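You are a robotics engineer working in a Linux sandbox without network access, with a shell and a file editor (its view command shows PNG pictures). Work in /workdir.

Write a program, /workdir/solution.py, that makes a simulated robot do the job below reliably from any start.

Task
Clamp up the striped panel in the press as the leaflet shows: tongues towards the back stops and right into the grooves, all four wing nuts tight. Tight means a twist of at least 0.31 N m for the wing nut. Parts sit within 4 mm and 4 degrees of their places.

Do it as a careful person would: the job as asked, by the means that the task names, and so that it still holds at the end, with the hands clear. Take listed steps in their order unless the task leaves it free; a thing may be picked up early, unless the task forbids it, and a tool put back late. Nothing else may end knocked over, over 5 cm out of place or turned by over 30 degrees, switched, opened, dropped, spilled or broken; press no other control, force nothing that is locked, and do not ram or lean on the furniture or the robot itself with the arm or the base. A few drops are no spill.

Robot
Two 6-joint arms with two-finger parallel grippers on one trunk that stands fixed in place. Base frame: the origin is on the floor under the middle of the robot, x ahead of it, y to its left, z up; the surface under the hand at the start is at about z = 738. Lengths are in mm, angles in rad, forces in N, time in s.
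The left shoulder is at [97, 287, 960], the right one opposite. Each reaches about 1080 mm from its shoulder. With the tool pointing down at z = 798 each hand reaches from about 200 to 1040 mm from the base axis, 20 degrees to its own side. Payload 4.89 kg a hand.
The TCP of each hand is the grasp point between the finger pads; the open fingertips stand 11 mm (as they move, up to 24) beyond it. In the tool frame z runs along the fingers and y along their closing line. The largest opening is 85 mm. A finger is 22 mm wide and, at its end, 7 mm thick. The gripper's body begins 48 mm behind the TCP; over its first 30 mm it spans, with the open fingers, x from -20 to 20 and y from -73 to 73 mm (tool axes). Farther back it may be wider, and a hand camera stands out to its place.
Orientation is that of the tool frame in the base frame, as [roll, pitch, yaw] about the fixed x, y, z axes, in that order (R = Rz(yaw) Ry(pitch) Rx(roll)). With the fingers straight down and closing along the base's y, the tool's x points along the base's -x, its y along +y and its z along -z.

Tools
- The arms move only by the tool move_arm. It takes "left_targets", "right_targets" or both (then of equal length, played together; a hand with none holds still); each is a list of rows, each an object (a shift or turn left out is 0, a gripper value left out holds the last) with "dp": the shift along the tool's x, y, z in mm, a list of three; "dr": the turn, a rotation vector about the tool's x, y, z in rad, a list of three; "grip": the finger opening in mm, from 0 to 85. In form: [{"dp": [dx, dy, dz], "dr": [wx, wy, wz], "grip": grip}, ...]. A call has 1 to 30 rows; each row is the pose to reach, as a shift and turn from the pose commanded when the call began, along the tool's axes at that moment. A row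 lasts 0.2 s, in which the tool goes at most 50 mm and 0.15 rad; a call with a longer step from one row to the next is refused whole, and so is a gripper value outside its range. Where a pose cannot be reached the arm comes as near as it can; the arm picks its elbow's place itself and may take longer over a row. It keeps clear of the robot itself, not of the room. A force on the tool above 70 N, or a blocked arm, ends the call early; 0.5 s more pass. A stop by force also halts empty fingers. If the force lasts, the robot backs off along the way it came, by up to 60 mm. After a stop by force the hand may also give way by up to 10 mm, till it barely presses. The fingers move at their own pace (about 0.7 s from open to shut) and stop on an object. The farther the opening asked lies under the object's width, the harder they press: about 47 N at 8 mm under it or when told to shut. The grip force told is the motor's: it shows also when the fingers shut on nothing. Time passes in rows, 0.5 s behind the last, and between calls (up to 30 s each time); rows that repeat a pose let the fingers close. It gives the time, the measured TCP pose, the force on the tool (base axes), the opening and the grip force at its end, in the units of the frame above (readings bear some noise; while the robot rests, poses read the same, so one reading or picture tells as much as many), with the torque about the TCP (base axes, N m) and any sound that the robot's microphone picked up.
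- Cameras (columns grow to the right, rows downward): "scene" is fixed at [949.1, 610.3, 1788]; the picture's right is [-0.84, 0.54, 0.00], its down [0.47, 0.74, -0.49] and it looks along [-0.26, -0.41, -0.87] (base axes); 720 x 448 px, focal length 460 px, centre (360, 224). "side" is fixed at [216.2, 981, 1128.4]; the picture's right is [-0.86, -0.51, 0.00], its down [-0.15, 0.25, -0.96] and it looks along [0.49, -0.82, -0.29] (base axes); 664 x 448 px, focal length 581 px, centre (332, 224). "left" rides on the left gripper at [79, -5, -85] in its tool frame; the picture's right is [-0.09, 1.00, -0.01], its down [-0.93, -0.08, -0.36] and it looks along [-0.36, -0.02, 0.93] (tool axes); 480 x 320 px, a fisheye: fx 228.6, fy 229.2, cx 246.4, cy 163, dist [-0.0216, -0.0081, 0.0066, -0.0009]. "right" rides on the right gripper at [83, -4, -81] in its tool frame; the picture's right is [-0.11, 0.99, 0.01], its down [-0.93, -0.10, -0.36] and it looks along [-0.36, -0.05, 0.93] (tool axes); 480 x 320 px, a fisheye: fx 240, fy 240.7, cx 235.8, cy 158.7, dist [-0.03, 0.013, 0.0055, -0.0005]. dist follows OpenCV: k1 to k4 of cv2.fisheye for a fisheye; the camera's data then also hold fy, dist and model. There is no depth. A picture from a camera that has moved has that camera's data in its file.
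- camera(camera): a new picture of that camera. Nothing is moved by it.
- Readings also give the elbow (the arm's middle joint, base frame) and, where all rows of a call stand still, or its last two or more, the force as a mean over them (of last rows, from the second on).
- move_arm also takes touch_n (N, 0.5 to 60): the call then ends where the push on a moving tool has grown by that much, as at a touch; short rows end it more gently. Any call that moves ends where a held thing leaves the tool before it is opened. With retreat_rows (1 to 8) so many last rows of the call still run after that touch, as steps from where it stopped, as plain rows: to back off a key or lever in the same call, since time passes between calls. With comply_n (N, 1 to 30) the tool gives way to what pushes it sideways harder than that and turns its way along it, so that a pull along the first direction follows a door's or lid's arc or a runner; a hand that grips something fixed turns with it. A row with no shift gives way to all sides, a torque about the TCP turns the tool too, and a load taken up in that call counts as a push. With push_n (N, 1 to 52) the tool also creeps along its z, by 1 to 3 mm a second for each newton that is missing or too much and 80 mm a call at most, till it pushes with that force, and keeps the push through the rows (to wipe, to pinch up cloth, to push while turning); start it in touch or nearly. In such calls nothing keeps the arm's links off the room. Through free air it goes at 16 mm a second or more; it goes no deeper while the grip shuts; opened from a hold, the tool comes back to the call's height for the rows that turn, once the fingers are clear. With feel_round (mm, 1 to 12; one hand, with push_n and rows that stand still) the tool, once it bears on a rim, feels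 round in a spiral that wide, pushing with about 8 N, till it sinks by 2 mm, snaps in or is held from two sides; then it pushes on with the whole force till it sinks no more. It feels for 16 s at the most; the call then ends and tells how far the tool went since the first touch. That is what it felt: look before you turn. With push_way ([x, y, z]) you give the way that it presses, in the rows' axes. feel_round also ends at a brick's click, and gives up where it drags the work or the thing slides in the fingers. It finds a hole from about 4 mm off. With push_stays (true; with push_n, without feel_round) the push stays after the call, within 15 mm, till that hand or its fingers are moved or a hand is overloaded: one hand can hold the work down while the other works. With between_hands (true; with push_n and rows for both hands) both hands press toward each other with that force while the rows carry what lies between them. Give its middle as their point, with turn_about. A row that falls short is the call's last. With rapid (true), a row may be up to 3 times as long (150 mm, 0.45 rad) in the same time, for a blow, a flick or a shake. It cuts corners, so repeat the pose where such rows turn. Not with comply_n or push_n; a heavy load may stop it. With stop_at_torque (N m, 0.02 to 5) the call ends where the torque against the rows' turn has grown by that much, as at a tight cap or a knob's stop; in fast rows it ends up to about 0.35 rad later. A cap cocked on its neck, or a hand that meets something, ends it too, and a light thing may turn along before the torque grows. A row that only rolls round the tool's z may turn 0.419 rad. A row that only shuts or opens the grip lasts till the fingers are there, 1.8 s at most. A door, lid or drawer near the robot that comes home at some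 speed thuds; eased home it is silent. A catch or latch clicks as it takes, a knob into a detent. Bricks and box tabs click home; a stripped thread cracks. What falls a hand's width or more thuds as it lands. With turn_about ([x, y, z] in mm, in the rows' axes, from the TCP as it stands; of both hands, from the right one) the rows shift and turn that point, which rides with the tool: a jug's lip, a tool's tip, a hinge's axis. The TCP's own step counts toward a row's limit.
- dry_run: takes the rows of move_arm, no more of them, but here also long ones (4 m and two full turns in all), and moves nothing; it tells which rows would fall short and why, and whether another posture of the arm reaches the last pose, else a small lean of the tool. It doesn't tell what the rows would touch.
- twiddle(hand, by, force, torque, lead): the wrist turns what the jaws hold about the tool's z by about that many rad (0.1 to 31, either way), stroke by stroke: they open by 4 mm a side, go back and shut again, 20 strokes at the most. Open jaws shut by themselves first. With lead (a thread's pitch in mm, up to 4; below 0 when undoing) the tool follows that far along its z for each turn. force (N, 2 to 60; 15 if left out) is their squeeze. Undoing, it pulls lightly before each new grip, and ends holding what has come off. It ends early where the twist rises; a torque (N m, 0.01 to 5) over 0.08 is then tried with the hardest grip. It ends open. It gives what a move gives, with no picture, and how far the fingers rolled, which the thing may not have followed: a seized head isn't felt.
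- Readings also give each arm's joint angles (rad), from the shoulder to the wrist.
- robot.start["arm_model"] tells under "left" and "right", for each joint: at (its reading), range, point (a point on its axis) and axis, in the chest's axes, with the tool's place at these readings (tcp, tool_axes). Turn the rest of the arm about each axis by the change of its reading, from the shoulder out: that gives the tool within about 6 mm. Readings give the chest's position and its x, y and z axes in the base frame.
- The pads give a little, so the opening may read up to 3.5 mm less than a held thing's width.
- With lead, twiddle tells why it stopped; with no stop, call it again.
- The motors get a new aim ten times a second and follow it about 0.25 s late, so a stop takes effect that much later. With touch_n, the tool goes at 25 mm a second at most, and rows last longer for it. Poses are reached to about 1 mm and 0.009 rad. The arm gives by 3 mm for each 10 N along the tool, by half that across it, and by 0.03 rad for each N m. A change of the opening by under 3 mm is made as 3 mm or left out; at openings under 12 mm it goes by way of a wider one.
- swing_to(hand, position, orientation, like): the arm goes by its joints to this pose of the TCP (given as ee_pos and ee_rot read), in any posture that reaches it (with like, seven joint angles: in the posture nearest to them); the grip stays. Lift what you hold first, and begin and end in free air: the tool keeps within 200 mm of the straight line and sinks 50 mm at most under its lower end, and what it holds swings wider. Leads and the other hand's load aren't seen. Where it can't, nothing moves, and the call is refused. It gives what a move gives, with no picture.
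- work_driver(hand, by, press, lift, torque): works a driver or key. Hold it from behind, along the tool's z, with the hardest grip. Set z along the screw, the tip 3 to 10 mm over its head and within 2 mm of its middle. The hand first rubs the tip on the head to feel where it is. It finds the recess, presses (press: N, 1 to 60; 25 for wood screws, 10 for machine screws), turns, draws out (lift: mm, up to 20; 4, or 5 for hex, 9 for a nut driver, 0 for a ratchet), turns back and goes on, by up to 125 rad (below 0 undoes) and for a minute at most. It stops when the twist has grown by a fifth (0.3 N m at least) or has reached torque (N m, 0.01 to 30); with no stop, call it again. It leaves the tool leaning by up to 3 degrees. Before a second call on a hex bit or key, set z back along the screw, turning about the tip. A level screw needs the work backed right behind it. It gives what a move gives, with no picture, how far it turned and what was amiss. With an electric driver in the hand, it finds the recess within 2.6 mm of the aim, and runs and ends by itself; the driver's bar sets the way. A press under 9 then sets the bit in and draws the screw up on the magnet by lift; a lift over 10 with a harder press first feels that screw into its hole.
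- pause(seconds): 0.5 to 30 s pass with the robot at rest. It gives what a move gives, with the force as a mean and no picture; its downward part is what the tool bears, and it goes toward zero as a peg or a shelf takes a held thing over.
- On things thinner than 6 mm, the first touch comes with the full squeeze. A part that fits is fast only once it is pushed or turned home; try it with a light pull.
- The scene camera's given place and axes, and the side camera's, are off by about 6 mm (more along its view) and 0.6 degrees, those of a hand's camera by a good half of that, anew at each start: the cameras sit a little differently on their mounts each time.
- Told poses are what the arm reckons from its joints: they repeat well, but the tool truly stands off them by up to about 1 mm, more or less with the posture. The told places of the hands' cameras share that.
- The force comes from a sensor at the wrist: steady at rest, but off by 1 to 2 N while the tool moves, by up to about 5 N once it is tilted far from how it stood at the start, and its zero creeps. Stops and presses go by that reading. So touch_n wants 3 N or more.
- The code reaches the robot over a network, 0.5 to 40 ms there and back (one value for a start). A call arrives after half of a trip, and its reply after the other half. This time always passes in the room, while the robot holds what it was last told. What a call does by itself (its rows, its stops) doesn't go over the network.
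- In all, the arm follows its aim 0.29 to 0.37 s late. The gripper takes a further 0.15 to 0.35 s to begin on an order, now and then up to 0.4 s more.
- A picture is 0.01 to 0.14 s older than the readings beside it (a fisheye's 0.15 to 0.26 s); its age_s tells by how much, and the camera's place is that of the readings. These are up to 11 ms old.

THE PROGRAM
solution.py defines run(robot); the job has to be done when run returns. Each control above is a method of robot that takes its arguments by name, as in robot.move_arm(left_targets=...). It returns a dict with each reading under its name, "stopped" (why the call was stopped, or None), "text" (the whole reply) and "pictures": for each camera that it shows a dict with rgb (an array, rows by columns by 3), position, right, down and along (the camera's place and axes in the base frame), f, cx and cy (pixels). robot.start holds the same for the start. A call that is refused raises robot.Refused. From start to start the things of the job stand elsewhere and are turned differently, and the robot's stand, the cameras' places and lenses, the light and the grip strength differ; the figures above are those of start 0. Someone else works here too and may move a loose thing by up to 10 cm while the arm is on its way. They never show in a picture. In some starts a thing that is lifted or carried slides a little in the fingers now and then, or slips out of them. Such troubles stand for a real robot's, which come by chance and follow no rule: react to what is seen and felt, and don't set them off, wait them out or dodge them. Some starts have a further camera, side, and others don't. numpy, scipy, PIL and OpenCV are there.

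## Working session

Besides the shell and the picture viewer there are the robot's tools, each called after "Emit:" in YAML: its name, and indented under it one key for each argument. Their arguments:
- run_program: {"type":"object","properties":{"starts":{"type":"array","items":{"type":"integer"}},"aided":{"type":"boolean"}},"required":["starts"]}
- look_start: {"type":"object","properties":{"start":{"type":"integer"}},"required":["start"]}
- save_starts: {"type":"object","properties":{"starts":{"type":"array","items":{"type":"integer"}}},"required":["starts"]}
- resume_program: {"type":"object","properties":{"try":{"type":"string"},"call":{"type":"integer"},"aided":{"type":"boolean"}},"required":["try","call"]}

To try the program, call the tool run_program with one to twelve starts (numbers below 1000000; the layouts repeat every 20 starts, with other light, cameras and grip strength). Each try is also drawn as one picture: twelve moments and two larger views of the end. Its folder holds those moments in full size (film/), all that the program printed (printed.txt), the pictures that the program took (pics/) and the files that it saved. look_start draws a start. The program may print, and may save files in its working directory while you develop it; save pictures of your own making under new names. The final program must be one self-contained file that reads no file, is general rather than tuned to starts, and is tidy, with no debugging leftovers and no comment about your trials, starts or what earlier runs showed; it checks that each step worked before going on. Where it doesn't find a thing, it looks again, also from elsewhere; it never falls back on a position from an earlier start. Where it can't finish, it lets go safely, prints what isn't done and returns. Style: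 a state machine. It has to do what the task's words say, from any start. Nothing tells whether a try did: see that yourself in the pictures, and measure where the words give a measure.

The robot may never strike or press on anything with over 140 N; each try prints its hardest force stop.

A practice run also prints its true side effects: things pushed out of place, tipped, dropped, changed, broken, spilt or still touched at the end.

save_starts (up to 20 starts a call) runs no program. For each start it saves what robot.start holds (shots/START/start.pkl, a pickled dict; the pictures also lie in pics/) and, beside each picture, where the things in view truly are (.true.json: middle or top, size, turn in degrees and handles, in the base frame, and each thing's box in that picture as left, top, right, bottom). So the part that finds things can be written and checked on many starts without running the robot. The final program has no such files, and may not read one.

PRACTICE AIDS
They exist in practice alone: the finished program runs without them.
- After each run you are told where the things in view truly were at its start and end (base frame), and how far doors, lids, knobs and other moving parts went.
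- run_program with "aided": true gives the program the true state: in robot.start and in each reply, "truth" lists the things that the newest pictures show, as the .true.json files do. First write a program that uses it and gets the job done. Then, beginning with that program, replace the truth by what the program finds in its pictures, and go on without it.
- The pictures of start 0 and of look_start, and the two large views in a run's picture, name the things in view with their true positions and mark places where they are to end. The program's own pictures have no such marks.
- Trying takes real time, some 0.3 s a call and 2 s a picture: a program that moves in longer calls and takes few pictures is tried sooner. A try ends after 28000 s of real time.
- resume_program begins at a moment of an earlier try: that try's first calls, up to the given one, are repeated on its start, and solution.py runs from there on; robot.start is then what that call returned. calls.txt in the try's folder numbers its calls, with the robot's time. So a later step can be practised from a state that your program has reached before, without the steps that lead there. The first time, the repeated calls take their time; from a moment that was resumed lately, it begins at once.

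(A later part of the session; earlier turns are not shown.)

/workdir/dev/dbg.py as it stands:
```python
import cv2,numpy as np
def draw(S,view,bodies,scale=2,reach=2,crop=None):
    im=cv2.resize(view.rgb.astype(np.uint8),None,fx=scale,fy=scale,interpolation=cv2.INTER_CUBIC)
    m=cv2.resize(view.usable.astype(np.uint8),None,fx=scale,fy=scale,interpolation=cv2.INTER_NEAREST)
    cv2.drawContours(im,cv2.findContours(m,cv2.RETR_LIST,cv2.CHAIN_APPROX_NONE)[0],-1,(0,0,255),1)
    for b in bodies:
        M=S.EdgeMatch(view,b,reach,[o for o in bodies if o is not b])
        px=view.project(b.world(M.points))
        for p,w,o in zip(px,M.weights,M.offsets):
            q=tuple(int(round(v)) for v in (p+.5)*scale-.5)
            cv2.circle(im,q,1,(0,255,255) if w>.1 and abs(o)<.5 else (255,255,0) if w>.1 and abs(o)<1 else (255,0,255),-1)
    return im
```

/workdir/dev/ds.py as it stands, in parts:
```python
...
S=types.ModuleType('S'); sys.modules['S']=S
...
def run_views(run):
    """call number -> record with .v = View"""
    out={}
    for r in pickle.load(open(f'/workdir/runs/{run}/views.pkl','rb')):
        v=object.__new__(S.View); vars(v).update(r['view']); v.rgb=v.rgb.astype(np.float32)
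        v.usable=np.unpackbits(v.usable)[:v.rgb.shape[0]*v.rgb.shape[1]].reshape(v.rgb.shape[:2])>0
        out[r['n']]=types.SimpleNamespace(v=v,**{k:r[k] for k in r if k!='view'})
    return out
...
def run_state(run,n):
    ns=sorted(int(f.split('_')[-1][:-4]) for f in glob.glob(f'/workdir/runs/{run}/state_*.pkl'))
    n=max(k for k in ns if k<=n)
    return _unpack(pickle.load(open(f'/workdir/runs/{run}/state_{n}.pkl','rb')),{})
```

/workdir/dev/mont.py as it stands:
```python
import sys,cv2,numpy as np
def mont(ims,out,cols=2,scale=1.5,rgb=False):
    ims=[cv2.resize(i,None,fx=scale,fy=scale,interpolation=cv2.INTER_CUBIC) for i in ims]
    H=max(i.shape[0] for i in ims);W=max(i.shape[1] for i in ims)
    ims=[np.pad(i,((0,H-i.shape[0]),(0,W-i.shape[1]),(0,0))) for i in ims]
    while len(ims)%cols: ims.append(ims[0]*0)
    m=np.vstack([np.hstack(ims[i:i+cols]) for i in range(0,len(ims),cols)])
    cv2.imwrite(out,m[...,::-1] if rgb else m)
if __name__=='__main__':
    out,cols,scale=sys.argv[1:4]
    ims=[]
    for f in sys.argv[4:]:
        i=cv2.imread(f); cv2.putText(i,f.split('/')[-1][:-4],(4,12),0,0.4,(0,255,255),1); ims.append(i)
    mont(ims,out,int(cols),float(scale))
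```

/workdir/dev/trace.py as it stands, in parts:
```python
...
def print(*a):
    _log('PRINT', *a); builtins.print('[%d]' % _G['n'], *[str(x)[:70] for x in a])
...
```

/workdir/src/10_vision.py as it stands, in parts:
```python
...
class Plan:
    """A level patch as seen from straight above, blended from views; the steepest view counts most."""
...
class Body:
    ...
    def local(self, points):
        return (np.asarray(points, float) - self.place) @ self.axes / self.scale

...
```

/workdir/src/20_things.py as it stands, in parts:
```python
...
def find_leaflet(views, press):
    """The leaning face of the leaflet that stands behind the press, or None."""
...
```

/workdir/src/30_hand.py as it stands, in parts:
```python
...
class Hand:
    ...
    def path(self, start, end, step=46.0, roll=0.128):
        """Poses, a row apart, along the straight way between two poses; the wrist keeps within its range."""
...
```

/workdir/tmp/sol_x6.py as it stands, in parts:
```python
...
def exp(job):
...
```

```bash
cd /workdir && cat src/40_grasps.py; sed -n 1,300p src/50_job.py
```

```text
# ---------------------------------------------------------------- parts and how to take them

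class Part:
    """A loose part. Once a stave is inspected, its body's y points to the edge that has to face the back stops."""

    def __init__(self, kind, body, level=0.0):
        self.kind, self.body = kind, body
        self.level = level  # how far above the table the face is on which it lies
        self.inspected = kind == "bar"
        self.grooved = False
        self.shifts = 0

    @property
    def tongued(self):
        return self.body.shape is TONGUED_STAVE

    @property
    def tipped(self):
        return self.body.tilt > 0.5


def rightmost(parts):
    return min(parts, key=lambda part: part.body.place[1])


class Grasp:
    """A way to hold a part: the fingers close over a width round a point and reach down to a height above its foot."""

    def __init__(self, point, yaw, lean, width, play, tip_height, fit_for_work):
        self.axes = pointing_down(yaw, lean)
        depth = (point[2] - tip_height - FINGER_HALF_WIDTH * abs(np.sin(lean))) / np.cos(lean)
        self.offset = point + self.axes[:, 2] * (depth - fingertip(width))
        self.width, self.opening = width, width + 2 * play
        self.fit_for_work = fit_for_work
        self.awkwardness = 4 * abs(lean) + abs(point[0]) / 100 + tip_height / 5 - play / 2

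    def pose(self, body):
        return body.place + body.axes @ self.offset, body.axes @ self.axes


def stick_grasps(hand, part):
    """For work a stave or bar is held so that one end lies in the camera's sight; any other hold serves to shift it."""
    scale = part.body.scale
    tongue = TONGUE if part.tongued else 0.0
    width, tip_heights = (BAR_WIDTH, (4.0, 8.0, 11.0)) if part.kind == "bar" else (STAVE_WIDTH + tongue, (3.0, 5.0))
    holds = [(np.clip(hand.sight - 12, 78 * scale, 98), 0.0), *itertools.product(range(16, 245, 19), (0.0, 0.3))]
    for (from_end, lean), yaw, play, tip_height in itertools.product(holds, (0.0, PI), (5.0, 2.5), tip_heights):
        point = np.array([(from_end - HALF_LENGTH * scale) * np.cos(yaw), tongue / 2 * scale, 12.0])
        yield Grasp(point, yaw, lean, width * scale, play, tip_height, (from_end, lean) == holds[0])


def nut_grasps(part, work_lean):
    """A nut is held by its hub or its wing tips; for work, with the lean that the arm needs at the stud."""
    scale = part.body.scale
    for lean, yaw, play in itertools.product([work_lean, *np.arange(-0.6, 0.61, 0.1)], (0.0, PI), (6.0, 3.5)):
        corner = turn_z(yaw)[:, 0] * np.clip(25 * lean, -6, 6)
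        yield Grasp(corner + UP * 8, yaw, lean, 2 * HUB_RADIUS * scale, play, 2.0, lean is work_lean)
        yield Grasp(UP * 17 * scale, yaw + PI / 2, lean, WING_SPAN * scale, play, 6.0, lean is work_lean)


def righting_lean(load_axes):
    """The lean of the tool that brings a load, with these axes in the tool's, nearest to upright."""
    return max((-1.05, 0.45), key=lambda lean: (pointing_down(0.0, lean) @ load_axes)[2, 2])


def tipped_nut_grasps(part):
    """A tipped nut is held by its wing tips, at best with a lean from which the hand can swing it upright."""
    nut = part.body
    foot = np.r_[nut.world([0, 0, WING_TIP_HEIGHT])[:2], nut.world(NUT_CORNERS)[:, 2].min()]
    ground = Body(NUT, foot, turn_z(nut.yaw), nut.scale)
    for lean, yaw, play in itertools.product(np.arange(-0.45, 0.46, 0.15), (PI / 2, -PI / 2), (7.0, 4.0)):
        grasp = Grasp(turn_z(yaw)[:, 0] * 16 * lean + UP * 4, yaw, lean, WING_SPAN * nut.scale, play, 0.3, False)
        place, axes = grasp.pose(ground)
        grasp.offset, grasp.axes = (place - nut.place) @ nut.axes, nut.axes.T @ axes
        grasp.awkwardness = -4 * (pointing_down(0.0, righting_lean(grasp.axes.T)) @ grasp.axes.T)[2, 2] - play / 4
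        yield grasp


def fallen_nut_grasps(part):
    """A nut whose attitude is not known is held low down, the long or the short way."""
    for quarter, play in itertools.product(range(4), (7.0, 4.0)):
        width = WING_SPAN if quarter % 2 else HUB_RADIUS + WING_HEIGHT / 2
        yield Grasp(UP * 4, quarter * PI / 2, 0.0, width * part.body.scale, play + quarter % 2, 1.0, False)


def shifting_grasps(hand, part):
    if part.kind != "nut":
        return stick_grasps(hand, part)
    if part.level:
        return fallen_nut_grasps(part)
    return tipped_nut_grasps(part) if part.tipped else nut_grasps(part, 0.0)


class Screw:
    """A stud of the press, and the state of the nut on it."""

    PITCH = 1.25
    FREE_RUN = 7 * PI  # so far a nut turns without reaching the bar

    def __init__(self, x, y):
        self.x, self.y = x, y
        self.yaw = None  # the direction of the nut's wings
        self.caught_at = None  # the height of the nut's foot when it took the thread
        self.turned = 0.0
        self.twist = 0.0
        self.tight = False

    @property
    def name(self):
        return f"{'back' if self.x > 0 else 'front'} {'left' if self.y > 0 else 'right'}"

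    @property
    def barely_started(self):
        return bool(self.caught_at) and self.turned < self.FREE_RUN - 1 and not self.twist

    def top(self, press):
        return press.world([self.x, self.y, STUD_TOP])

    def nut(self, press):
        height = self.caught_at - self.turned * self.PITCH / (2 * PI)
        return Body(NUT, [*self.top(press)[:2], height], turn_z(self.yaw), press.scale)


# ---------------------------------------------------------------- the workbench: seeing, carrying, taking and laying down

class Bench:
    """Both hands, and what is known about the things on the table."""

    SURVEY_POSTS = (((780, 250, 352, 0.25), (800, 480, 352, 0.25), (540, 480, 352, 0.0), (500, 200, 352, -0.1)),
                    ((700, 60, 340, 0.0), (850, 380, 300, 0.1), (680, 590, 280, 0.0), (460, 380, 280, -0.2),
                     (480, 60, 280, -0.2)))

    def __init__(self, robot):
        self.hands = self.left, self.right = Hand(robot, "left"), Hand(robot, "right")
        self.press = self.leaflet = None
        self.loose = []
        self.staves, self.bars = [], []  # the bodies that lie in the press
        self.screws = [Screw(x, y) for y in (RAIL_Y, -RAIL_Y) for x in (STUD_X, -STUD_X)]
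        self.phantoms = []  # places where a close look showed nothing

    @property
    def table(self):
        return self.press.place[2] if self.press else ROUGH_TABLE_HEIGHT

    def fixtures(self):
        """The bodies that must not be touched in passing."""
        return [body for body in (self.press, self.leaflet) if body] + self.staves + self.bars + self.screwed_nuts()

    def screwed_nuts(self):
        return [screw.nut(self.press) for screw in self.screws if screw.caught_at]

    def neighbours(self, part):
        return [other.body for other in self.loose if other is not part]

    def park(self, hand):
        place = np.array([480.0, hand.side * 480.0, self.table + 352])
        if np.linalg.norm(hand.aim - place) > 30:
            hand.move(place, pointing_down(0.0), via=self.route(hand, (place, pointing_down(0.0)), hand.gap))

    def route(self, hand, end, gap):
        """The stations of the lowest way to a pose that passes well above everything."""
        start, outside = (hand.aim, hand.aim_axes), hand.outside(gap)
        bodies = self.fixtures() + self.neighbours(hand.part)
        for height in np.arange(max(start[0][2], end[0][2]), self.table + 450, 20):
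            via = [hand.within_reach(np.r_[place[:2], height], axes) for place, axes in (start, end)]
            swept = np.concatenate([place + outside @ axes.T for place, axes in [via[0], *hand.path(*via, 25.0, 0.17)]])
            if swept[:, 2].min() > self.table + 48 and clearance(swept, bodies) > 14:
                return [pose for pose, near in zip(via, (start, end)) if np.linalg.norm(pose[0] - near[0]) > 1]
        raise Stuck(f"there is no free way for the {hand.name} hand")

    def travel(self, hand, place, axes, grip=None, rest=3):
        self.park(self.left if hand is self.right else self.right)
        end = hand.within_reach(np.array(place, float), axes)
        hand.move(*end, via=self.route(hand, end, max(hand.gap, grip or 0)), grip=grip, rest=rest)
        if hand.distance(*end) > 2.2:
            hand.aim, hand.aim_axes = hand.place, hand.axes
            hand.move(*end, rest=rest)

    def look_from(self, hand, place, yaw, lean=0.0):
        self.travel(hand, place, pointing_down(yaw, lean), grip=WIDE_OPEN)
        return hand.look()

    def look_at(self, hand, place, axes, height):
        """A picture from at least this height over a place, and higher where something stands in the way."""
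        place = np.r_[place[:2], self.table + height]
        while place[2] < self.table + 350 and clearance(place + hand.outside(WIDE_OPEN) @ axes.T, self.fixtures()) < 15:
            place[2] += 10
        self.travel(hand, place, axes, grip=WIDE_OPEN)
        return hand.look()

    def hands_for(self, place):
        """Both hands, the one that gets to a place more easily first."""
        return sorted(self.hands, key=lambda hand: -hand.spare_reach(place, pointing_down(0.0)))

    def calibrate(self, hand):
        """Fits the press, and with it the true place of the hand's camera, to pictures from all round."""
        for x, y in ((690, 30), (760, -60), (620, 110)):
            views = [self.look_from(hand, [x, hand.side * y, self.table + 372], 0.0)]
            press = self.press or find_press(views[0], self.table)
            if not press:
                continue
            for *offset, yaw, lean in ((-20, 0, 195, 1.5, 0.0), (-90, -70, 145, 0.8, 0.3), (-130, 0, 135, 0.0, 0.6),
                                       (-90, 70, 145, -0.8, 0.3), (-20, 0, 195, -1.5, 0.0), (0, 0, 165, 0.0, -0.25)):
                views.append(self.look_from(hand, press.place + offset, yaw, lean))
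            press, support = fit(press, views, [20, 20, 20, 0, 0, 0.1, 0.05], (12, 8, 5, 3, 2, 2), mount=hand.mount)
            if support > 0.7:
                self.press = hand.press = press
                return
            hand.mount[:] = 0.0
        raise Stuck("the press was not found")

    def survey_views(self, posts):
        views = []
        for hand in self.hands:
            own = [self.look_from(hand, [x, hand.side * y, self.table + height], 0.0, lean) for x, y, height, lean in posts]
            if not hand.table_tone.any():
                plan = Plan(own, ((400, 900), sorted((hand.side * 150, hand.side * 600))), self.table, 8.0)
                hand.table_tone[:] = np.median(plan.tones[plan.seen], axis=0)
            views += own
        self.leaflet = find_leaflet(views, self.press) or self.leaflet
        for view, body in itertools.product(views, self.fixtures()):
            if body is not self.press:
                view.hide(body.corners)
        return views

    def survey(self, wanted):
        """Finds the loose parts, so many of each kind; where some are missing, it looks from further places."""
        views, fallen = [], []
        for posts, least in zip(self.SURVEY_POSTS, (0.3, 0.1)):
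            views += self.survey_views(posts)
            found, missing = [], list(wanted)
            for find, needed in ((find_sticks, least + 0.2), (find_nuts, least)):
                sightings = [(clearness * self.credit(body), kind, body)
                             for clearness, kind, body in find(views, WORK_AREA, self.table, self.press.scale)]
                for clearness, kind, body in sorted(sightings, key=lambda entry: -entry[0]):
                    taken = self.fixtures() + [part.body for part in found]
                    if kind in missing and clearness > needed and clearance(body.middle, taken) > 7:
                        missing.remove(kind)
                        found.append(self.known_part(kind, body))
            if not missing or ("nut" in missing and self.bars and (fallen := self.search_panel())):
                break
        self.loose = found + fallen

    def search_panel(self):
        """Looks for a nut that has fallen on the work in the press."""
        press = self.right.press
        views = [self.look_at(self.right, press.world([85, y, 0]), pointing_down(press.yaw), 190)
                 for y in (-110, -35, 35, 110)]
        nut = find_fallen_nut(views, press)
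        return [Part("nut", nut, nut.place[2] - press.place[2])] if nut and self.credit(nut) > 0.4 else []

    def credit(self, body):
        """A sighting counts for less far from the press, at the robot's foot, and where a close look showed nothing."""
        letdowns = sum(np.linalg.norm(body.middle - place) < 12 for place in self.phantoms)
        distance = np.linalg.norm(body.place - self.press.place)
        return ramp(distance, 760, 600) * ramp(body.place[0], 240, 360) * 0.7 ** letdowns

    def known_part(self, kind, body):
        """The part from before if it still lies there, so that it need not be inspected again."""
        for part in self.loose:
            if (part.kind == kind and np.linalg.norm(part.body.place - body.place) < 7
                    and abs(wrap(part.body.yaw - body.yaw, PI)) + abs(part.body.tilt - body.tilt) < 0.1):
                return part
        return Part(kind, body)

    def relocate(self, hand, part, views, leeway):
        """Fits a part on the table to close pictures; it must lie within the leeway of where it was seen before."""
        if part.level:
            return
        before, floor = part.body, hand.press.place[2]
        if part.tipped:
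            body, share = NutMatch(views, before.middle).fit(before)
            there = share > 0.08
        elif part.kind == "nut":
            area = square(before.place, 30)
            guesses = [before.shifted(z=floor - before.place[2])]
            guesses += [body.turned(yaw=PI * (np.cos(body.yaw - before.yaw) < 0))
                        for clearness, body in find_standing_nuts(views, area, floor, before.scale) if clearness > 0.45]
            body, support = best_fit(guesses, views, [2, 2, 0, 0, 0, 0.1, 0], (3, 2, 2), [self.press])
            there = support > 0.5 and NutMatch(views, body.middle).share(body) > 0.15
        else:
            guesses = [before.shifted(y=shift, z=floor - before.place[2]) for shift in (0.0, -2.5, 2.5)]
            body, support = best_fit(guesses, views, [5, 3, 0, 0, 0, 0.03, 0], (3, 2, 2), [self.press])
            there = support > 0.5
        if not there or np.linalg.norm(body.place - before.place) > leeway:
            self.miss(part)
        part.body = body

    def miss(self, part, fault="is not where it was seen"):
        self.phantoms.append(part.body.middle)
        self.loose.remove(part)
        raise Mishap(f"the {part.kind} {fault}")

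    def inspect_nut(self, part):
        """Looks at a nut from three sides, to tell how it lies."""
        place = part.body.middle
        hand = self.hands_for(place)[0]
        views = []
        for yaw, back, height in ((1.6, 0, 115), (0.0, 60, 130), (-1.6, 0, 115)):
            axes = pointing_down(hand.heading(place) + yaw)
            views.append(self.look_at(hand, place - back * axes[:, 0], axes, height))
        body, share = identify_nut(views, np.r_[place[:2], hand.press.place[2]], part.body.scale)
        if share < 0.25:
            self.miss(part)
        part.body, part.inspected = body, True

    def inspect_stave(self, part):
        """Looks at a stave from above and from both sides, to tell its edges apart."""
        hand = self.hands_for(part.body.place)[0]
        part.body = part.body.turned(yaw=PI * (np.cos(part.body.yaw - hand.heading(part.body.place)) < 0))
        place, yaw = part.body.place, part.body.yaw
        heading = hand.heading(place)
        views = {}
        for side in (1, 0, -1):
            facing = heading + np.clip(wrap(yaw - heading) - side * PI / 2, -2.5, 2.5)
            views[side] = self.look_at(hand, place - (not side) * 20 * part.body.axes[:, 0],
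                                       pointing_down(facing, 0.6 * abs(side)), 112)
        self.relocate(hand, part, list(views.values()), 12)
        others = self.fixtures() + self.neighbours(part)
        tongue = {side: tongue_sign(views[0], part.body, side, others) for side in (1, -1)}
        groove = {side: groove_sign(views[side], part.body, side, others) for side in (1, -1)}
        tongued = abs(tongue[1] - tongue[-1]) > 0.25
        back = max(tongue, key=tongue.get) if tongued else min(groove, key=groove.get)
        part.body = part.body.turned(yaw=PI * (back < 0))
        part.body.shape = TONGUED_STAVE if tongued else PLAIN_STAVE
        part.grooved = groove[-back] > 0.17
        if part.kind == "walnut":
            part.inspected = tongued
        elif tongued:
            part.inspected = part.grooved or groove[-back] < 0.08
        else:
            part.inspected = part.grooved and groove[back] < groove[-back] / 2

    def roominess(self, part, grasp):
        """How much room the open hand has at a grasp, up to a comfortable 4 mm; a loose neighbour may be grazed."""
        place, axes = grasp.pose(part.body)
        points = place + gripper_surface(round(grasp.opening)) @ axes.T
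        return min(4.0, clearance(points, self.fixtures()), 2.5 + clearance(points, self.neighbours(part)) / 2)

    def best_grasp(self, part, choices):
        """Of the pairs of hand and grasp within reach, the roomiest and handiest, with its room."""
        rated = [(hand, grasp, self.roominess(part, grasp))
                 for hand, grasp in choices if hand.reaches(*grasp.pose(part.body), lift=60)]
        return max(rated, key=lambda entry: 2 * entry[2] - entry[1].awkwardness, default=(None, None, -np.inf))

    def pick(self, hand, part, grasp):
        """Takes a part, looking at it anew at each stage of the way down."""
        place, axes = grasp.pose(part.body)
        self.relocate(hand, part, [self.look_at(hand, place, axes, part.level + 115)], 12)
        place, axes = grasp.pose(part.body)
        hand.move(grip=grasp.opening)
        hand.move(place + UP * 30, axes, via=[hand.within_reach(np.r_[place[:2], hand.aim[2]], axes)], step=25, rest=3)
        self.relocate(hand, part, [hand.look()], 4)
        if hand.feel(grasp.pose(part.body)[0] - hand.aim, 8, step=4):
            raise Mishap(f"the fingers met something beside the {part.kind}")
        hand.move(rest=1)
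        self.relocate(hand, part, [hand.look()], 4)
        hand.move(grip=0, rest=1)
        if abs(hand.gap - grasp.width) > 3:
            hand.release(grasp.opening)
            self.miss(part, "has another width than it seemed to have")
        self.loose.remove(part)
        hand.part = part
        hand.hold(part.body)
        nominal = Body(part.body.shape, -grasp.offset @ grasp.axes, grasp.axes.T, part.body.scale)
        hand.load.place[1], hand.load.axes = nominal.place[1], nominal.axes
        self.lift(hand)

    def lift(self, hand):
        """Lifts the load, after drawing it out from under the panel's overhang if it lies there."""
        column = hand.held_body().surface()[:, None] + np.outer((15, 30, 45, 60), UP)
        draws = np.outer(np.arange(0, 200, 4), -self.press.axes[:, 1])
        draw = next(draw for draw in draws if clearance(column + draw, self.staves) > 5)
        if draw.any():
            hand.move(hand.aim + draw + UP * 2, step=4, rest=1)
        hand.rise(60, step=20)

    def sight_load(self, hand, view):
        """Sees how the part sits in the fingers, where it may have slid; a nut is too small to show its depth."""
        held = hand.held_body()
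        between_pads = abs(hand.load.axes[1]).round()
        depths = (0.0,) if hand.part.kind == "nut" else (0.0, 6.0)
        spread = np.r_[6 - 5.3 * between_pads[:2], max(depths), 0.01 + 0.1 * between_pads, 0]
        body, support = fit(held, [view], np.minimum(spread, [1, 1, 3, 1, 1, 1, 0]), (4, 3, 2))
        slid = [held.shifted(*hand.load.axes.T @ [x, 0, z]) for z in depths for x in (0, -4, 4, -8, 8, -12, 12)]
        guesses = [held] + [guess for guess in slid[1:] if view.project(guess.corners)[:, 1].min() > 8]
        other, other_support = best_fit(guesses, [view], spread, (8, 5, 3, 2))
        if max(support, other_support) < 0.5:
            raise Mishap(f"the {hand.part.kind} sits askew in the fingers")
        hand.hold(other if other_support > support + 0.08 else body)

    def bring(self, hand, target, height):
        """Carries the load to a height over its target in the press, and lines it up there by sight."""
        place, axes = tool_pose(hand.load, target)
        self.travel(hand, place + UP * (height + 12), axes)
        view = hand.look()
        self.sight_load(hand, view)
        in_front = [hand.held_body(), *self.staves, *self.bars]
        press, _ = fit(hand.press, [view], [1, 1, 0.5, 0, 0, 0.003, 0], (4, 2, 2), in_front)
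        above = Body(target.shape, press.world(hand.press.local(target.place)) + UP * height,
                     press.axes @ hand.press.axes.T @ target.axes, target.scale)
        hand.move(*tool_pose(hand.load, above), step=10, rest=1)
        for _ in range(3):
            error = (above.place - hand.held_body().place) * [1, 1, 0]
            if np.linalg.norm(error) < 0.35:
                break
            hand.move(hand.aim + 0.8 * error, rest=1)

    def lower(self, hand, target, force=5, step=2.0):
        """Lowers the load until it bears; gives by how much it then stands above its target."""
        hand.feel(-UP * (hand.held_body().place[2] - target.place[2] + 8), force, step)
        return hand.held_body().place[2] - target.place[2]

    def free_spot(self, hand):
        """A place on the table in front of the press where the load can be laid with room all round."""
        spots, press, bodies = [], hand.press, self.fixtures() + self.neighbours(None)
        for y, x, yaw in itertools.product((0, 70, -70, 140, -140, 210, -210, 280), (-225, -285), (PI / 2, -PI / 2)):
            spot = Body(hand.load.shape, press.place + press.axes @ [x, y, 0], turn_z(press.yaw + yaw), hand.load.scale)
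            if hand.part.tipped:
                spot.axes = pointing_down(spot.yaw, righting_lean(hand.load.axes)) @ hand.load.axes
                spot.place[2] += spot.place[2] - spot.world(NUT_CORNERS)[:, 2].min()
```

```bash
cd /workdir && sed -n 300,710p src/50_job.py
```

```text
                spot.place[2] += spot.place[2] - spot.world(NUT_CORNERS)[:, 2].min()
            place, axes = tool_pose(hand.load, spot)
            if hand.reaches(place, axes, lift=60):
                spots.append((min(clearance(place + hand.outside(hand.gap) @ axes.T, bodies), 60), spot))
        if not spots:
            raise Stuck(f"there is no place to lay the {hand.part.kind} down")
        return max(spots, key=lambda entry: entry[0])[1]

    def put_aside(self, hand):
        """Lays the load at a free place; a tipped nut is swung as far upright as the hand can lean."""
        part, spot = hand.part, self.free_spot(hand)
        place, axes = tool_pose(hand.load, spot)
        self.travel(hand, place + UP * 30, axes, rest=1)
        self.lower(hand, spot)
        part.body, part.level, part.inspected = spot, 0.0, part.inspected and not part.tipped
        self.loose.append(part)
        hand.release(hand.gap + 20)
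        hand.rise(60)

    def shift(self, part):
        """Brings a part that is tipped or hard to get at to a free place, where both hands reach it."""
        part.shifts += 1
        if part.shifts > 8:
            raise Stuck(f"a {part.kind} does not come to lie so that it can be used")
        choices = [(hand, grasp) for hand in self.hands_for(part.body.place) for grasp in shifting_grasps(hand, part)]
        hand, grasp, room = self.best_grasp(part, choices)
        if room < -1:
            raise Stuck(f"a {part.kind} lies where no hand can take it")
        self.pick(hand, part, grasp)
        self.put_aside(hand)

    def fetch(self, parts, hands, grasps, targets):
        """Takes one of the parts so that it can go to one of its targets; gives the hand and the target.

        Where none can be taken so, one is shifted to a free place instead, and None is given.
        """
        def target_for(hand, grasp):
            target = min(targets(hand.press), key=lambda body: abs(hand.wrist_turn(*grasp.pose(body))))
            return target if hand.reaches(*grasp.pose(target), lift=30) else None

        for part in parts:
            ranked = [hand for hand in self.hands_for(part.body.place) if hand in hands]
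            hand, grasp, room = self.best_grasp(part, [(hand, grasp) for hand in ranked for grasp in grasps(hand, part)
                                                       if grasp.fit_for_work and target_for(hand, grasp)])
            if room > 2:
                self.pick(hand, part, grasp)
                return hand, target_for(hand, grasp)
        self.shift(parts[0])
        return None


# ---------------------------------------------------------------- the job, as a state machine

class Job(Bench):
    """Each state is a method that does one step, checks it and gives the next state."""

    STAVE_KINDS = ("pine", "walnut", "pine", "walnut", "pine")
    BAR_SEARCH = ((0, 0, 0), (0, 0, 0), (0, 0.8, 0), (0, -0.8, 0), (0, 0, 0.008), (0, 0, -0.008), (1, 0, 0), (-1, 0, 0))
    SPANNER_GAP, BACKLASH = 24.0, 0.68  # the fingers turn a nut like a fork, standing either side of its wings
    SNUG, TIGHT = 0.12, 1.2  # N m; hand-tight is well over the 0.31 asked for, and draws the bar flat
    PATIENCE = 14

    def __init__(self, robot):
        super().__init__(robot)
        self.robot = robot
        self.misfits = []  # how far each stave on the rails is from the fence, and from its seat
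        self.mishaps = 0

    @property
    def staves_home(self):
        limit = 3.0 if self.bars else 2.0
        return sum(-3.0 < along < limit and across < limit for along, across in self.misfits)

    def run(self):
        state = self.find_bearings
        while state:
            try:
                state = state()
            except (Mishap, self.robot.Refused) as trouble:
                print(f"Trouble: {trouble}.")
                self.mishaps += 1
                state = self.recover if self.mishaps <= self.PATIENCE else self.withdraw
            except Stuck as trouble:
                print(f"Cannot go on: {trouble}.")
                state = self.withdraw

    def find_bearings(self):
        for hand in (self.right, self.left):
            if not hand.press:
                self.calibrate(hand)
        if self.staves:
            self.check_panel()
        self.survey([*self.STAVE_KINDS[len(self.staves):], *["bar"] * (2 - len(self.bars)),
                     *["nut" for screw in self.screws if not screw.caught_at]])
        return self.choose_step

    def choose_step(self):
        if self.staves_home < len(self.staves) and not any(screw.twist for screw in self.screws):
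            return self.push_home
        if any(not part.inspected for part in self.loose if part.kind != "nut"):
            return self.sort_staves
        if len(self.staves) < len(self.STAVE_KINDS):
            return self.lay_stave
        if len(self.bars) < 2:
            return self.lay_bar
        if any(screw.barely_started for screw in self.screws):
            return self.run_down
        if any(part.tipped or not part.inspected for part in self.loose):
            return self.sort_nuts
        if not all(screw.caught_at for screw in self.screws):
            return self.start_nut
        if not all(screw.tight for screw in self.screws):
            return self.tighten
        return self.withdraw

    def stock(self, kind, count=1):
        """The loose parts of a kind, the nearest to the front of the press first."""
        parts = [part for part in self.loose if part.kind == kind]
        if len(parts) < count:
            raise Mishap(f"a {kind} is missing")
        return sorted(parts, key=lambda part: np.linalg.norm(part.body.place - self.press.world([-200, 0, 0])))

    def sort_staves(self):
        """Tells the edges of the next stave apart, at a free place if its neighbours hide them."""
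        part = rightmost(part for part in self.loose if part.kind != "nut" and not part.inspected)
        self.inspect_stave(part)
        if not part.inspected:
            self.shift(part)
            self.inspect_stave(part)
        if not part.inspected:
            raise Mishap(f"the edges of a {part.kind} stave cannot be told apart")
        return self.choose_step

    def sort_nuts(self):
        """Sees how the next nut lies, and stands it up on the table if it has fallen."""
        part = rightmost(part for part in self.loose if part.tipped or not part.inspected)
        if part.level:
            self.shift(part)
        for _ in range(5):
            self.inspect_nut(part)
            if not part.tipped:
                return self.choose_step
            self.shift(part)
        raise Mishap("a nut keeps falling over")

    def staves_for(self, row):
        """The panel runs from the pine with no tongue at the stops to the pine with no groove in front."""
        if self.STAVE_KINDS[row] == "walnut":
            return self.stock("walnut")
        pines = self.stock("pine", self.STAVE_KINDS[row:].count("pine"))
        if sum(not part.tongued for part in pines) != (row == 0) or sum(not part.grooved for part in pines) != 1:
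            for part in pines:
                part.inspected = False
            raise Mishap("the pine staves' edges do not add up")
        return [min(pines, key=lambda part: (part.tongued, not part.grooved))]

    def stave_seat(self, press, row):
        place = press.world([STOP_X - STAVE_WIDTH * (row + 0.5), FENCE_Y - HALF_LENGTH, BED])
        return Body(TONGUED_STAVE if row else PLAIN_STAVE, place, press.axes @ turn_z(-PI / 2), press.scale)

    def lay_stave(self):
        """Sets the next stave on the rails, short of its seat, and slides it up to the fence if that reaches so far."""
        row = len(self.staves)
        short = 26 if row else 50
        taken = self.fetch(self.staves_for(row), self.hands, stick_grasps,
                           lambda press: [self.stave_seat(press, row).shifted(8, -short)])
        if not taken:
            return self.choose_step
        hand, target = taken
        self.bring(hand, target, 17)
        if abs(self.lower(hand, target)) > 5:
            raise Mishap("the stave does not lie on the rails")
        if self.press.local(target.place)[0] > FENCE_END:
            hand.rise(1.0)
            hand.feel(hand.press.axes[:, 1] * 15, 4, step=1.5)
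        self.staves.append(hand.held_body())
        self.misfits.append((0.0, short))
        hand.release(hand.gap + 8)
        hand.rise(34)
        return self.push_home

    def push(self, hand, face, way, distance, forces):
        """Pushes a stave along a way with the back of a finger, until the foot of its face has come so far, to a point."""
        axes = min((pointing_down(np.arctan2(way[1], way[0]) + side * PI / 2) for side in (1, -1)),
                   key=lambda axes: abs(hand.wrist_turn(face, axes)) + np.linalg.norm(rotvec(axes.T @ hand.axes)) / 2)
        home = face - way * FINGER_THICKNESS + UP * (fingertip(0.0) + 1)
        start = home - way * (distance + 6)
        self.travel(hand, start + UP * 40, axes, grip=0, rest=2)
        if hand.feel(start - hand.aim, 6, step=5):
            raise Mishap("the fingers met something beside the stave")
        if distance > 8:
            hand.feel(home - way * 8 - hand.aim, 15, step=5)
        for force in forces:
            hand.feel(home + way * (force / 3 + 3) - hand.aim, force, step=1.2)
            if (home - hand.place) @ way < 1.5:
                break
        hand.move(hand.place - way * 8, axes)

    def hand_at_press(self):
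        return min(self.hands, key=lambda hand: np.linalg.norm(hand.place - self.press.place))

    def check_panel(self):
        """Sees from over the fence how the staves lie on the rails, and whether the bars are on their studs."""
        hand = self.hand_at_press()
        view = self.look_at(hand, hand.press.world([6, 48, 0]), pointing_down(hand.press.yaw - PI / 2), 185)
        for bar in self.bars:
            if stick_likeness(lengthwise_tone(view, bar, 0.0, BAR_HEIGHT, ()))["bar"] < 0.2:
                self.bars.remove(bar)
                raise Mishap("a bar is off its studs")
        for row in range(len(self.staves)):
            seat = self.stave_seat(hand.press, row)
            guesses = [Body(PLAIN_STAVE, seat.world([0, -across, 0]), seat.axes, seat.scale) for across in range(0, 26, 5)]
            stave, support = best_fit(guesses, [view], [0, 5, 0, 0, 0, 0.03, 0], (4, 2, 2), [hand.press, *self.bars])
            if support < 0.5:
                raise Mishap("a stave cannot be made out on the rails")
            along = end_shortfall(view, stave)
            across = abs(seat.local(stave.place)[1]) + HALF_LENGTH * abs(wrap(stave.yaw - seat.yaw))
            self.staves[row], self.misfits[row] = stave.shifted(along), (along, across)

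    def push_home(self):
        """Pushes the staves into one another and against the stops, and endwise against the fence where need be."""
        forward, leftward, _ = self.press.axes.T
        for _ in range(3):
            for row, (along, across) in enumerate(self.misfits):
                if along > 2 and across < 6:
                    end = self.stave_seat(self.right.press, row).world([HALF_LENGTH, 0, 0])
                    self.push(self.right, end, leftward, along, (12, 30))
            hand = self.hand_at_press()
            edge = self.stave_seat(hand.press, len(self.staves) - 1).world([0, -STAVE_WIDTH / 2, 0])
            self.push(hand, edge, forward, self.misfits[-1][1] + 2, (22, 48))
            self.check_panel()
            if self.staves_home == len(self.staves):
                return self.choose_step
        raise Mishap("the staves do not go home")

    def lay_bar(self):
        """Threads a bar on a pair of studs and lowers it on to the panel."""
        bars = self.stock("bar")
        if self.bars:
            side = -np.sign(self.press.local(self.bars[0].place)[1])
        else:
            side = np.sign(self.press.local(bars[0].body.place)[1])
        taken = self.fetch(bars, self.hands, stick_grasps, lambda press: [
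            Body(BAR, press.world([0, side * RAIL_Y, BED + STAVE_HEIGHT]), turn_z(press.yaw + yaw), press.scale)
            for yaw in (0, PI)])
        if not taken:
            return self.choose_step
        hand, seat = taken
        studs = (STUD_TOP - BED - STAVE_HEIGHT) * seat.scale
        for x, y, yaw in self.BAR_SEARCH:
            target = seat.shifted(x, y).turned(yaw=yaw)
            self.bring(hand, target, studs + 4)
            if self.lower(hand, target) < 7:
                self.bars.append(seat)
                hand.release(hand.gap + 14)
                hand.rise(50)
                self.check_panel()
                return self.choose_step
        raise Mishap("the bar does not go over the studs")

    def stance(self, hand, screw):
        """The direction in which a hand faces a stud, and the least lean with which it reaches it."""
        place = screw.top(hand.press) + UP * 55
        yaw = hand.heading(place)
        leans = [lean for lean in np.arange(0, 0.41, 0.02) if hand.spare_reach(place, pointing_down(yaw, lean)) > 16]
        return yaw, min(leans, default=np.inf)

    def start_nut(self):
        """Sets a nut on a bare stud, gives it a first turn and tries it with a light pull."""
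        screw = next(screw for screw in self.screws if not screw.caught_at)
        nuts = self.stock("nut")
        nearer = self.hands_for(nuts[0].body.place)[0]
        hand = min(self.hands, key=lambda hand: self.stance(hand, screw)[1] + 0.05 * (hand is not nearer))
        yaw, lean = self.stance(hand, screw)
        if not np.isfinite(lean):
            raise Stuck(f"no hand reaches the {screw.name} stud")
        taken = self.fetch(nuts, [hand], lambda _, part: nut_grasps(part, lean), lambda press: [
            Body(NUT, screw.top(press), turn_z(yaw + quarter * PI / 2), press.scale) for quarter in range(4)])
        if not taken:
            return self.choose_step
        seat = taken[1]
        for _ in range(4):
            self.bring(hand, seat, 6)
            if self.lower(hand, seat, force=3, step=0.8) < -7:
                continue
            hand.feel_round(4)
            nut = hand.held_body()
            nut.axes = turn_z(-0.5) @ nut.axes
            hand.move(*tool_pose(hand.load, nut), roll=0.08, rest=1)
            if hand.feel(UP * 7, 4, step=1.2):
                screw.caught_at, screw.yaw = seat.place[2] - 1.7, nut.yaw
                hand.release(hand.gap + 14)
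                return self.run_down
        raise Mishap("the nut does not take the thread")

    def engage(self, hand, screw):
        """Stands the fingers either side of a nut's wings, with the wrist wound back; gives how far they can turn it."""
        nut, (heading, lean) = screw.nut(hand.press), self.stance(hand, screw)
        wound = 1.2 + wrap(screw.yaw - heading - 1.2, PI)
        axes = pointing_down(heading, lean) @ turn_z(-wound)
        place = nut.world([0, 0, WING_TIP_HEIGHT]) - axes[:, 2] * (fingertip(self.SPANNER_GAP) - 7 * nut.scale)
        opening = WING_SPAN * nut.scale + 14
        if np.linalg.norm(hand.aim - place) < 12:
            hand.release(opening)
            hand.roll(hand.wrist_turn(hand.aim, hand.aim_axes) - hand.wrist_turn(place, axes), 0.4)
            hand.move(place, axes)
        else:
            self.disengage()
            self.travel(hand, place + UP * 34, axes, grip=opening, rest=1)
            if hand.feel(place - hand.aim, 8, step=5):
                raise Mishap(f"the fingers met something at the {screw.name} nut")
        hand.move(grip=self.SPANNER_GAP, rest=1)
        if hand.gap > self.SPANNER_GAP + 6:
            screw.yaw += PI / 2
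            hand.release(opening)
            raise Mishap(f"the wings of the {screw.name} nut stand across the fingers")
        return wound + hand.WRIST_RANGE - self.BACKLASH

    def disengage(self):
        for hand in self.hands:
            if any(screw.caught_at and np.linalg.norm(hand.place - screw.top(self.press)) < 45 for screw in self.screws):
                hand.release(WING_SPAN * self.press.scale + 14)
                hand.rise(40)

    def stroke(self, hand, screw, angle, pace, twist=0.0):
        """Turns a nut on by an angle at most: briskly until it resists, then in measured steps up to the twist.

        Notes the twist with which the nut resisted, and gives how far it turned.
        """
        def turned():
            return hand.wrist_turn(hand.place, start) - hand.wrist_turn(hand.place, hand.axes) - self.BACKLASH

        angle = min(angle, self.engage(hand, screw))
        start, zero, unloaded = hand.aim_axes, hand.torque[2], hand.force
        hand.roll(self.BACKLASH - 0.3, 0.3)
        resisted = hand.roll(angle + 0.3, pace, stop_at_torque=self.SNUG + pace / 3)
        felt, step = 0.0, 0.04
        while resisted and felt < twist and turned() < angle and np.linalg.norm(hand.force - unloaded) < 12:
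            hand.roll(step, 0.13, rest=2)
            before, felt = felt, hand.torque[2] - zero
            step = 0.12 if before > self.SNUG and 0 <= felt - before + 0.03 < 2.5 * step else 0.04
        screw.twist = max(felt, self.SNUG) if resisted else 0.0
        screw.turned += max(turned(), 0.0)
        screw.yaw -= max(turned(), 0.0)
        return turned()

    def run_down(self):
        """Runs the newest nut down to just above the bar; one nut alone would tip the bar."""
        screw = next(screw for screw in self.screws if screw.barely_started)
        hand = min(self.hands, key=lambda hand: (np.linalg.norm(hand.place - screw.top(self.press)) > 60,
                                                 self.stance(hand, screw)[1]))
        while screw.turned < screw.FREE_RUN - 0.1 and not screw.twist:
            self.stroke(hand, screw, screw.FREE_RUN - screw.turned, 0.35)
        self.disengage()
        if all(screw.caught_at for screw in self.screws):
            self.check_panel()
        return self.choose_step

    def tighten(self):
        """Draws the two nuts of a bar down by turns, so that the bar stays level, until neither yields any more."""
        side = next(screw.y for screw in self.screws if not screw.tight)
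        pair = [screw for screw in reversed(self.screws) if screw.y == side]
        hand = min(self.hands, key=lambda hand: self.stance(hand, pair[-1])[1] + 0.2 * (hand.side * side < 0))
        while slack := [screw for screw in pair if not screw.twist]:
            screw = min(slack, key=lambda screw: screw.turned)
            if screw.turned > 2 * screw.FREE_RUN:
                raise Stuck(f"the {screw.name} nut turns without getting tight")
            self.stroke(hand, screw, PI, 0.1)
        for twist in (self.TIGHT / 2, *[self.TIGHT] * 5):
            yielded = [self.stroke(hand, screw, PI, 0.04, twist) for screw in pair]
            if max(yielded) < 0.25 and min(screw.twist for screw in pair) > 0.8 * self.TIGHT:
                break
        else:
            raise Mishap("the nuts of a bar keep yielding")
        for screw in pair:
            screw.tight = True
        self.disengage()
        self.check_panel()
        return self.choose_step

    def free_hands(self):
        """Lifts both hands clear, letting go of whatever is fast, and lays any load aside."""
        self.disengage()
        for hand in self.hands:
            if hand.place[2] < self.table + 140:
                if hand.feel(UP * 12, 12, step=3):
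                    hand.release(hand.gap + 14)
                hand.rise(self.table + 155 - hand.place[2], step=5, touch_n=25)
            if hand.part:
                self.put_aside(hand)

    def recover(self):
        self.free_hands()
        return self.find_bearings

    def withdraw(self):
        try:
            self.free_hands()
            for hand in self.hands:
                self.park(hand)
        except (Mishap, Stuck, self.robot.Refused) as trouble:
            print(f"Trouble in withdrawing: {trouble}.")
        counts = (("staves are home", self.staves_home, len(self.STAVE_KINDS)), ("bars are laid", len(self.bars), 2),
                  ("nuts are tight", sum(screw.tight for screw in self.screws), len(self.screws)))
        undone = [f"only {done} of {total} {what}" for what, done, total in counts if done < total]
        print(f"Not done: {', '.join(undone)}." if undone else "The panel is clamped up.")


def run(robot):
    Job(robot).run()
```

```bash
cd /workdir && cat dev/ds.py; ls -t tmp | head -20; ls runs | tail -25; cat tmp/ed.py
```

```text
import os; os.environ['OMP_NUM_THREADS']='1'; os.environ['OPENBLAS_NUM_THREADS']='1'
import pickle,sys,numpy as np,types,glob,time,cv2
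sys.path.insert(0,'/workdir/dev')
from mont import mont
from dbg import draw
S=types.ModuleType('S'); sys.modules['S']=S
exec(compile(''.join(open(f).read() for f in sorted(glob.glob('/workdir/src/*.py'))),'all','exec'),S.__dict__)
np.set_printoptions(precision=2,suppress=True,linewidth=200)
SETS={int(f.split('start')[1].split('/')[0]):f for f in sorted(glob.glob('/workdir/runs/01[45]_start*/P.pkl'))}
def load(s): return pickle.load(open(SETS[s],'rb'))
def view(p,mount,tone=np.zeros(3)):
    v=S.View(p,mount,tone)
    for c in S.finger_hulls(p['gap'],1.5 if mount.any() else 6.0): v.hide(p['tcp']+c@p['tR'].T)
    return v
AB={'grooved pine stave':'G','walnut stave':'W','middle pine stave':'M','tongued pine stave':'T','red clamp bar':'B','wing nut':'n'}
def truths(P):
    out=[]
    for t in P['T']:
        if not any(np.linalg.norm(np.subtract(t['centre'],u['centre']))<6 for u in out): out.append(t)
    return out

C=pickle.load(open('/workdir/tmp/cal.pkl','rb'))
def setup(s):
    P=load(s); tone={}
    for h,sd in (('left',1),('right',-1)):
        pl=S.Plan([view(P[h+'s%d'%i],C[s,h][3]) for i in range(4)],((400,900),sorted((sd*150,sd*600))),740,8.)
        tone[h]=np.median(pl.tones[pl.seen],0)
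    pl,yaw,sc,m,tz=C[s,'left']
    return P,S.Body(S.PRESS,pl,S.turn_z(yaw),sc),lambda k:view(P[k],C[s,P[k]['hand']][3],tone[P[k]['hand']])

def run_views(run):
    """call number -> record with .v = View"""
    out={}
    for r in pickle.load(open(f'/workdir/runs/{run}/views.pkl','rb')):
        v=object.__new__(S.View); vars(v).update(r['view']); v.rgb=v.rgb.astype(np.float32)
        v.usable=np.unpackbits(v.usable)[:v.rgb.shape[0]*v.rgb.shape[1]].reshape(v.rgb.shape[:2])>0
        out[r['n']]=types.SimpleNamespace(v=v,**{k:r[k] for k in r if k!='view'})
    return out
def _unpack(o,memo):
    if isinstance(o,list): return [_unpack(x,memo) for x in o]
    if isinstance(o,dict) and '@shape' in o: return getattr(S,o['@shape'])
    if isinstance(o,dict) and '@cls' in o:
        if id(o) not in memo:
            memo[id(o)]=x=object.__new__(getattr(S,o['@cls'])); vars(x).update({k:_unpack(v,memo) for k,v in o.items() if k!='@cls'})
        return memo[id(o)]
    return o
def run_state(run,n):
    ns=sorted(int(f.split('_')[-1][:-4]) for f in glob.glob(f'/workdir/runs/{run}/state_*.pkl'))
    n=max(k for k in ns if k<=n)
    return _unpack(pickle.load(open(f'/workdir/runs/{run}/state_{n}.pkl','rb')),{})
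a1.png
e.py
m0.txt
m1.txt
u7.py
u6.py
u5.py
nuts.pkl
u3.py
u4.py
u2.py
u1.py
prof.pkl
g2.py
g1.py
a9.py
fallen902.pkl
fallen428.pkl
a8.py
x10.py
031_start88
031_start89
032_start88
033_start88
034_start100
034_start101
034_start102
034_start103
034_start104
034_start105
034_start106
034_start107
034_start108
034_start109
035_start110
035_start111
035_start112
035_start113
035_start114
035_start115
035_start116
035_start117
035_start118
035_start119
035_start122
def sub(path, old, new, count=1):
    s=open(path).read()
    assert s.count(old)>=1, (path, old)
    assert count!=1 or s.count(old)==1, ('many', path, old)
    open(path,'w').write(s.replace(old,new))
def method(path, name, new, indent='    '):
    """replace a def (with its body) by new text"""
    import re
    s=open(path).read()
    m=re.search(r'^'+indent+r'def '+name+r'\(.*?(?=^'+indent+r'(?:def |@)|^\S|\Z)' if indent else r'^def '+name+r'\(.*?\n(?=^[^\s)]|\Z)', s, re.S|re.M)
    assert m, name
    tail=m[0][len(m[0].rstrip()):]
    open(path,'w').write(s[:m.start()]+(new.strip('\n')+tail if new.strip() else '')+s[m.end():])
V,T,H,G,J=['/workdir/src/'+f for f in ('10_vision.py','20_things.py','30_hand.py','40_grasps.py','50_job.py')]
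```

```bash
cd /workdir && cat > tmp/l1.py <<'E'
import sys; sys.path.insert(0,'/workdir/dev')
from ds import *
for run in sorted(glob.glob('/workdir/runs/03[0145]_start*')):
    r=run.split('/')[-1]
    try:
        st=run_state(r,10**6)
    except Exception as e: print(r,e); continue
    j=st if not isinstance(st,list) else st[0]
    L=j.leaflet
    print(r, None if L is None else (j.press.local(L.place).round(), round(L.scale,2), round(np.degrees(np.arctan2(-L.axes[0,1],L.axes[1,1])),1)))
E
python3 tmp/l1.py
```

```text
030_start80 (array([234., -55.,   0.]), np.float64(1.07), np.float64(-1.2))
030_start81 (array([189.,  68.,   0.]), np.float64(1.04), np.float64(-17.7))
030_start82 (array([212.,   3.,   0.]), np.float64(1.12), np.float64(-5.1))
030_start90 (array([ 192., -109.,    0.]), np.float64(1.11), np.float64(-17.1))
030_start93 (array([199., -63.,   0.]), np.float64(1.09), np.float64(11.0))
030_start95 (array([181.,  62.,   0.]), np.float64(1.03), np.float64(-5.5))
030_start97 (array([204., -92.,   0.]), np.float64(1.02), np.float64(1.3))
030_start99 (array([185., -57.,   0.]), np.float64(1.14), np.float64(9.8))
031_start82 (array([213.,   5.,   0.]), np.float64(1.12), np.float64(-4.7))
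031_start83 (array([187.,   8.,   0.]), np.float64(1.01), np.float64(-0.9))
031_start84 (array([188., -25.,   0.]), np.float64(1.04), np.float64(21.7))
031_start85 (array([194., -83.,   0.]), np.float64(1.14), np.float64(-7.4))
031_start86 (array([224.,  -8.,   0.]), np.float64(1.03), np.float64(13.0))
031_start87 (array([218., -42.,   0.]), np.float64(1.0), np.float64(-2.6))
031_start88 (array([211., -70.,   0.]), np.float64(1.11), np.float64(-7.6))
031_start89 (array([209.,  87.,   0.]), np.float64(1.03), np.float64(-6.0))
034_start100 (array([234., -55.,   0.]), np.float64(1.07), np.float64(-1.2))
034_start101 (array([197.,  67.,   0.]), np.float64(1.04), np.float64(-16.0))
034_start102 (array([214.,   4.,   0.]), np.float64(1.13), np.float64(-4.3))
034_start103 (array([188.,   9.,   0.]), np.float64(1.01), np.float64(-0.9))
034_start104 (array([180., -96.,   0.]), np.float64(0.73), np.float64(29.0))
034_start105 (array([195., -82.,   0.]), np.float64(1.14), np.float64(-7.4))
034_start106 (array([222.,  -5.,   0.]), np.float64(1.03), np.float64(12.7))
034_start107 (array([216., -39.,   0.]), np.float64(1.03), np.float64(-3.0))
034_start108 (array([212., -68.,   0.]), np.float64(1.1), np.float64(-7.2))
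034_start109 (array([210.,  88.,   0.]), np.float64(1.03), np.float64(-6.0))
035_start110 (array([ 193., -110.,    0.]), np.float64(1.1), np.float64(-16.7))
035_start111 (array([213., -46.,   0.]), np.float64(1.05), np.float64(10.6))
035_start112 (array([228.,  -4.,   0.]), np.float64(1.15), np.float64(0.8))
035_start113 (array([199., -61.,   0.]), np.float64(1.08), np.float64(11.1))
035_start114 (array([231., -72.,   0.]), np.float64(1.11), np.float64(-9.0))
035_start115 (array([181.,  63.,   0.]), np.float64(1.02), np.float64(-5.2))
035_start116 (array([224., -64.,   0.]), np.float64(1.14), np.float64(-18.7))
035_start117 (array([205., -92.,   0.]), np.float64(1.03), np.float64(1.3))
035_start118 (array([250.,  11.,   0.]), np.float64(1.01), np.float64(-7.0))
035_start119 (array([185., -58.,   0.]), np.float64(1.14), np.float64(9.7))
035_start122 (array([213.,   6.,   0.]), np.float64(1.13), np.float64(-4.7))
```

```bash
cd /workdir && cat > tmp/l2.py <<'E'
import sys; sys.path.insert(0,'/workdir/dev')
from ds import *
from scipy import ndimage
ims=[]
for r in ('034_start104','031_start84'):
    V=run_views(r); st=run_state(r,10**6); j=st if not isinstance(st,list) else st[0]
    ks=sorted(V); 
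    print([(k,V[k].v.place.round()) for k in ks[14:23]])
    views=[V[k].v for k in ks[14:22]]
    for v in views:
        v.table_tone=(j.left if v.place[1]>0 else j.right).table_tone
    press=j.press
    plan=S.Plan(views,S.WORK_AREA,press.place[2],3.0)
    l,re,ye=np.moveaxis(plan.tones,-1,0)
    behind=(abs(press.local(plan.points)[...,:2]-[260,0])<[120,480]).all(-1)
    m=ndimage.binary_closing((l>0.35)&(re+ye<0.15)&behind,np.ones((1,41)))
    im=np.clip(np.stack([np.exp(l+re),np.exp(l),np.exp(l-ye)],-1)*110,0,255).astype(np.uint8)
    im2=im.copy(); im2[m]=(255,0,255); im2[~behind]//=2; im2[~plan.seen]=0
    ims.append(np.hstack([im[::-1,::-1],im2[::-1,::-1]]))
    L=S.find_leaflet(views,press); print(L and (L.place,L.scale))
cv2.imwrite('/workdir/tmp/a2.png',np.vstack(ims)[...,::-1])
E
python3 tmp/l2.py
```

```text
[(32, array([ 679.,  257., 1157.])), (34, array([ 699.,  487., 1157.])), (36, array([ 458.,  487., 1180.])), (38, array([ 426.,  206., 1187.])), (41, array([ 684., -246., 1148.])), (43, array([ 705., -476., 1149.])), (45, array([ 460., -476., 1170.])), (47, array([ 427., -196., 1178.])), (50, array([659., 304., 879.]))]
(array([987.99, -68.39, 743.47]), np.float64(0.546325122654351))
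[(32, array([ 684.,  241., 1160.])), (34, array([ 704.,  470., 1160.])), (36, array([ 463.,  471., 1181.])), (38, array([ 432.,  190., 1189.])), (41, array([ 684., -249., 1164.])), (43, array([ 704., -479., 1164.])), (45, array([ 464., -479., 1185.])), (47, array([ 433., -198., 1192.])), (50, array([645., 299., 883.]))]
(array([968.81, -17.09, 742.99]), np.float64(0.798736854960989))
```

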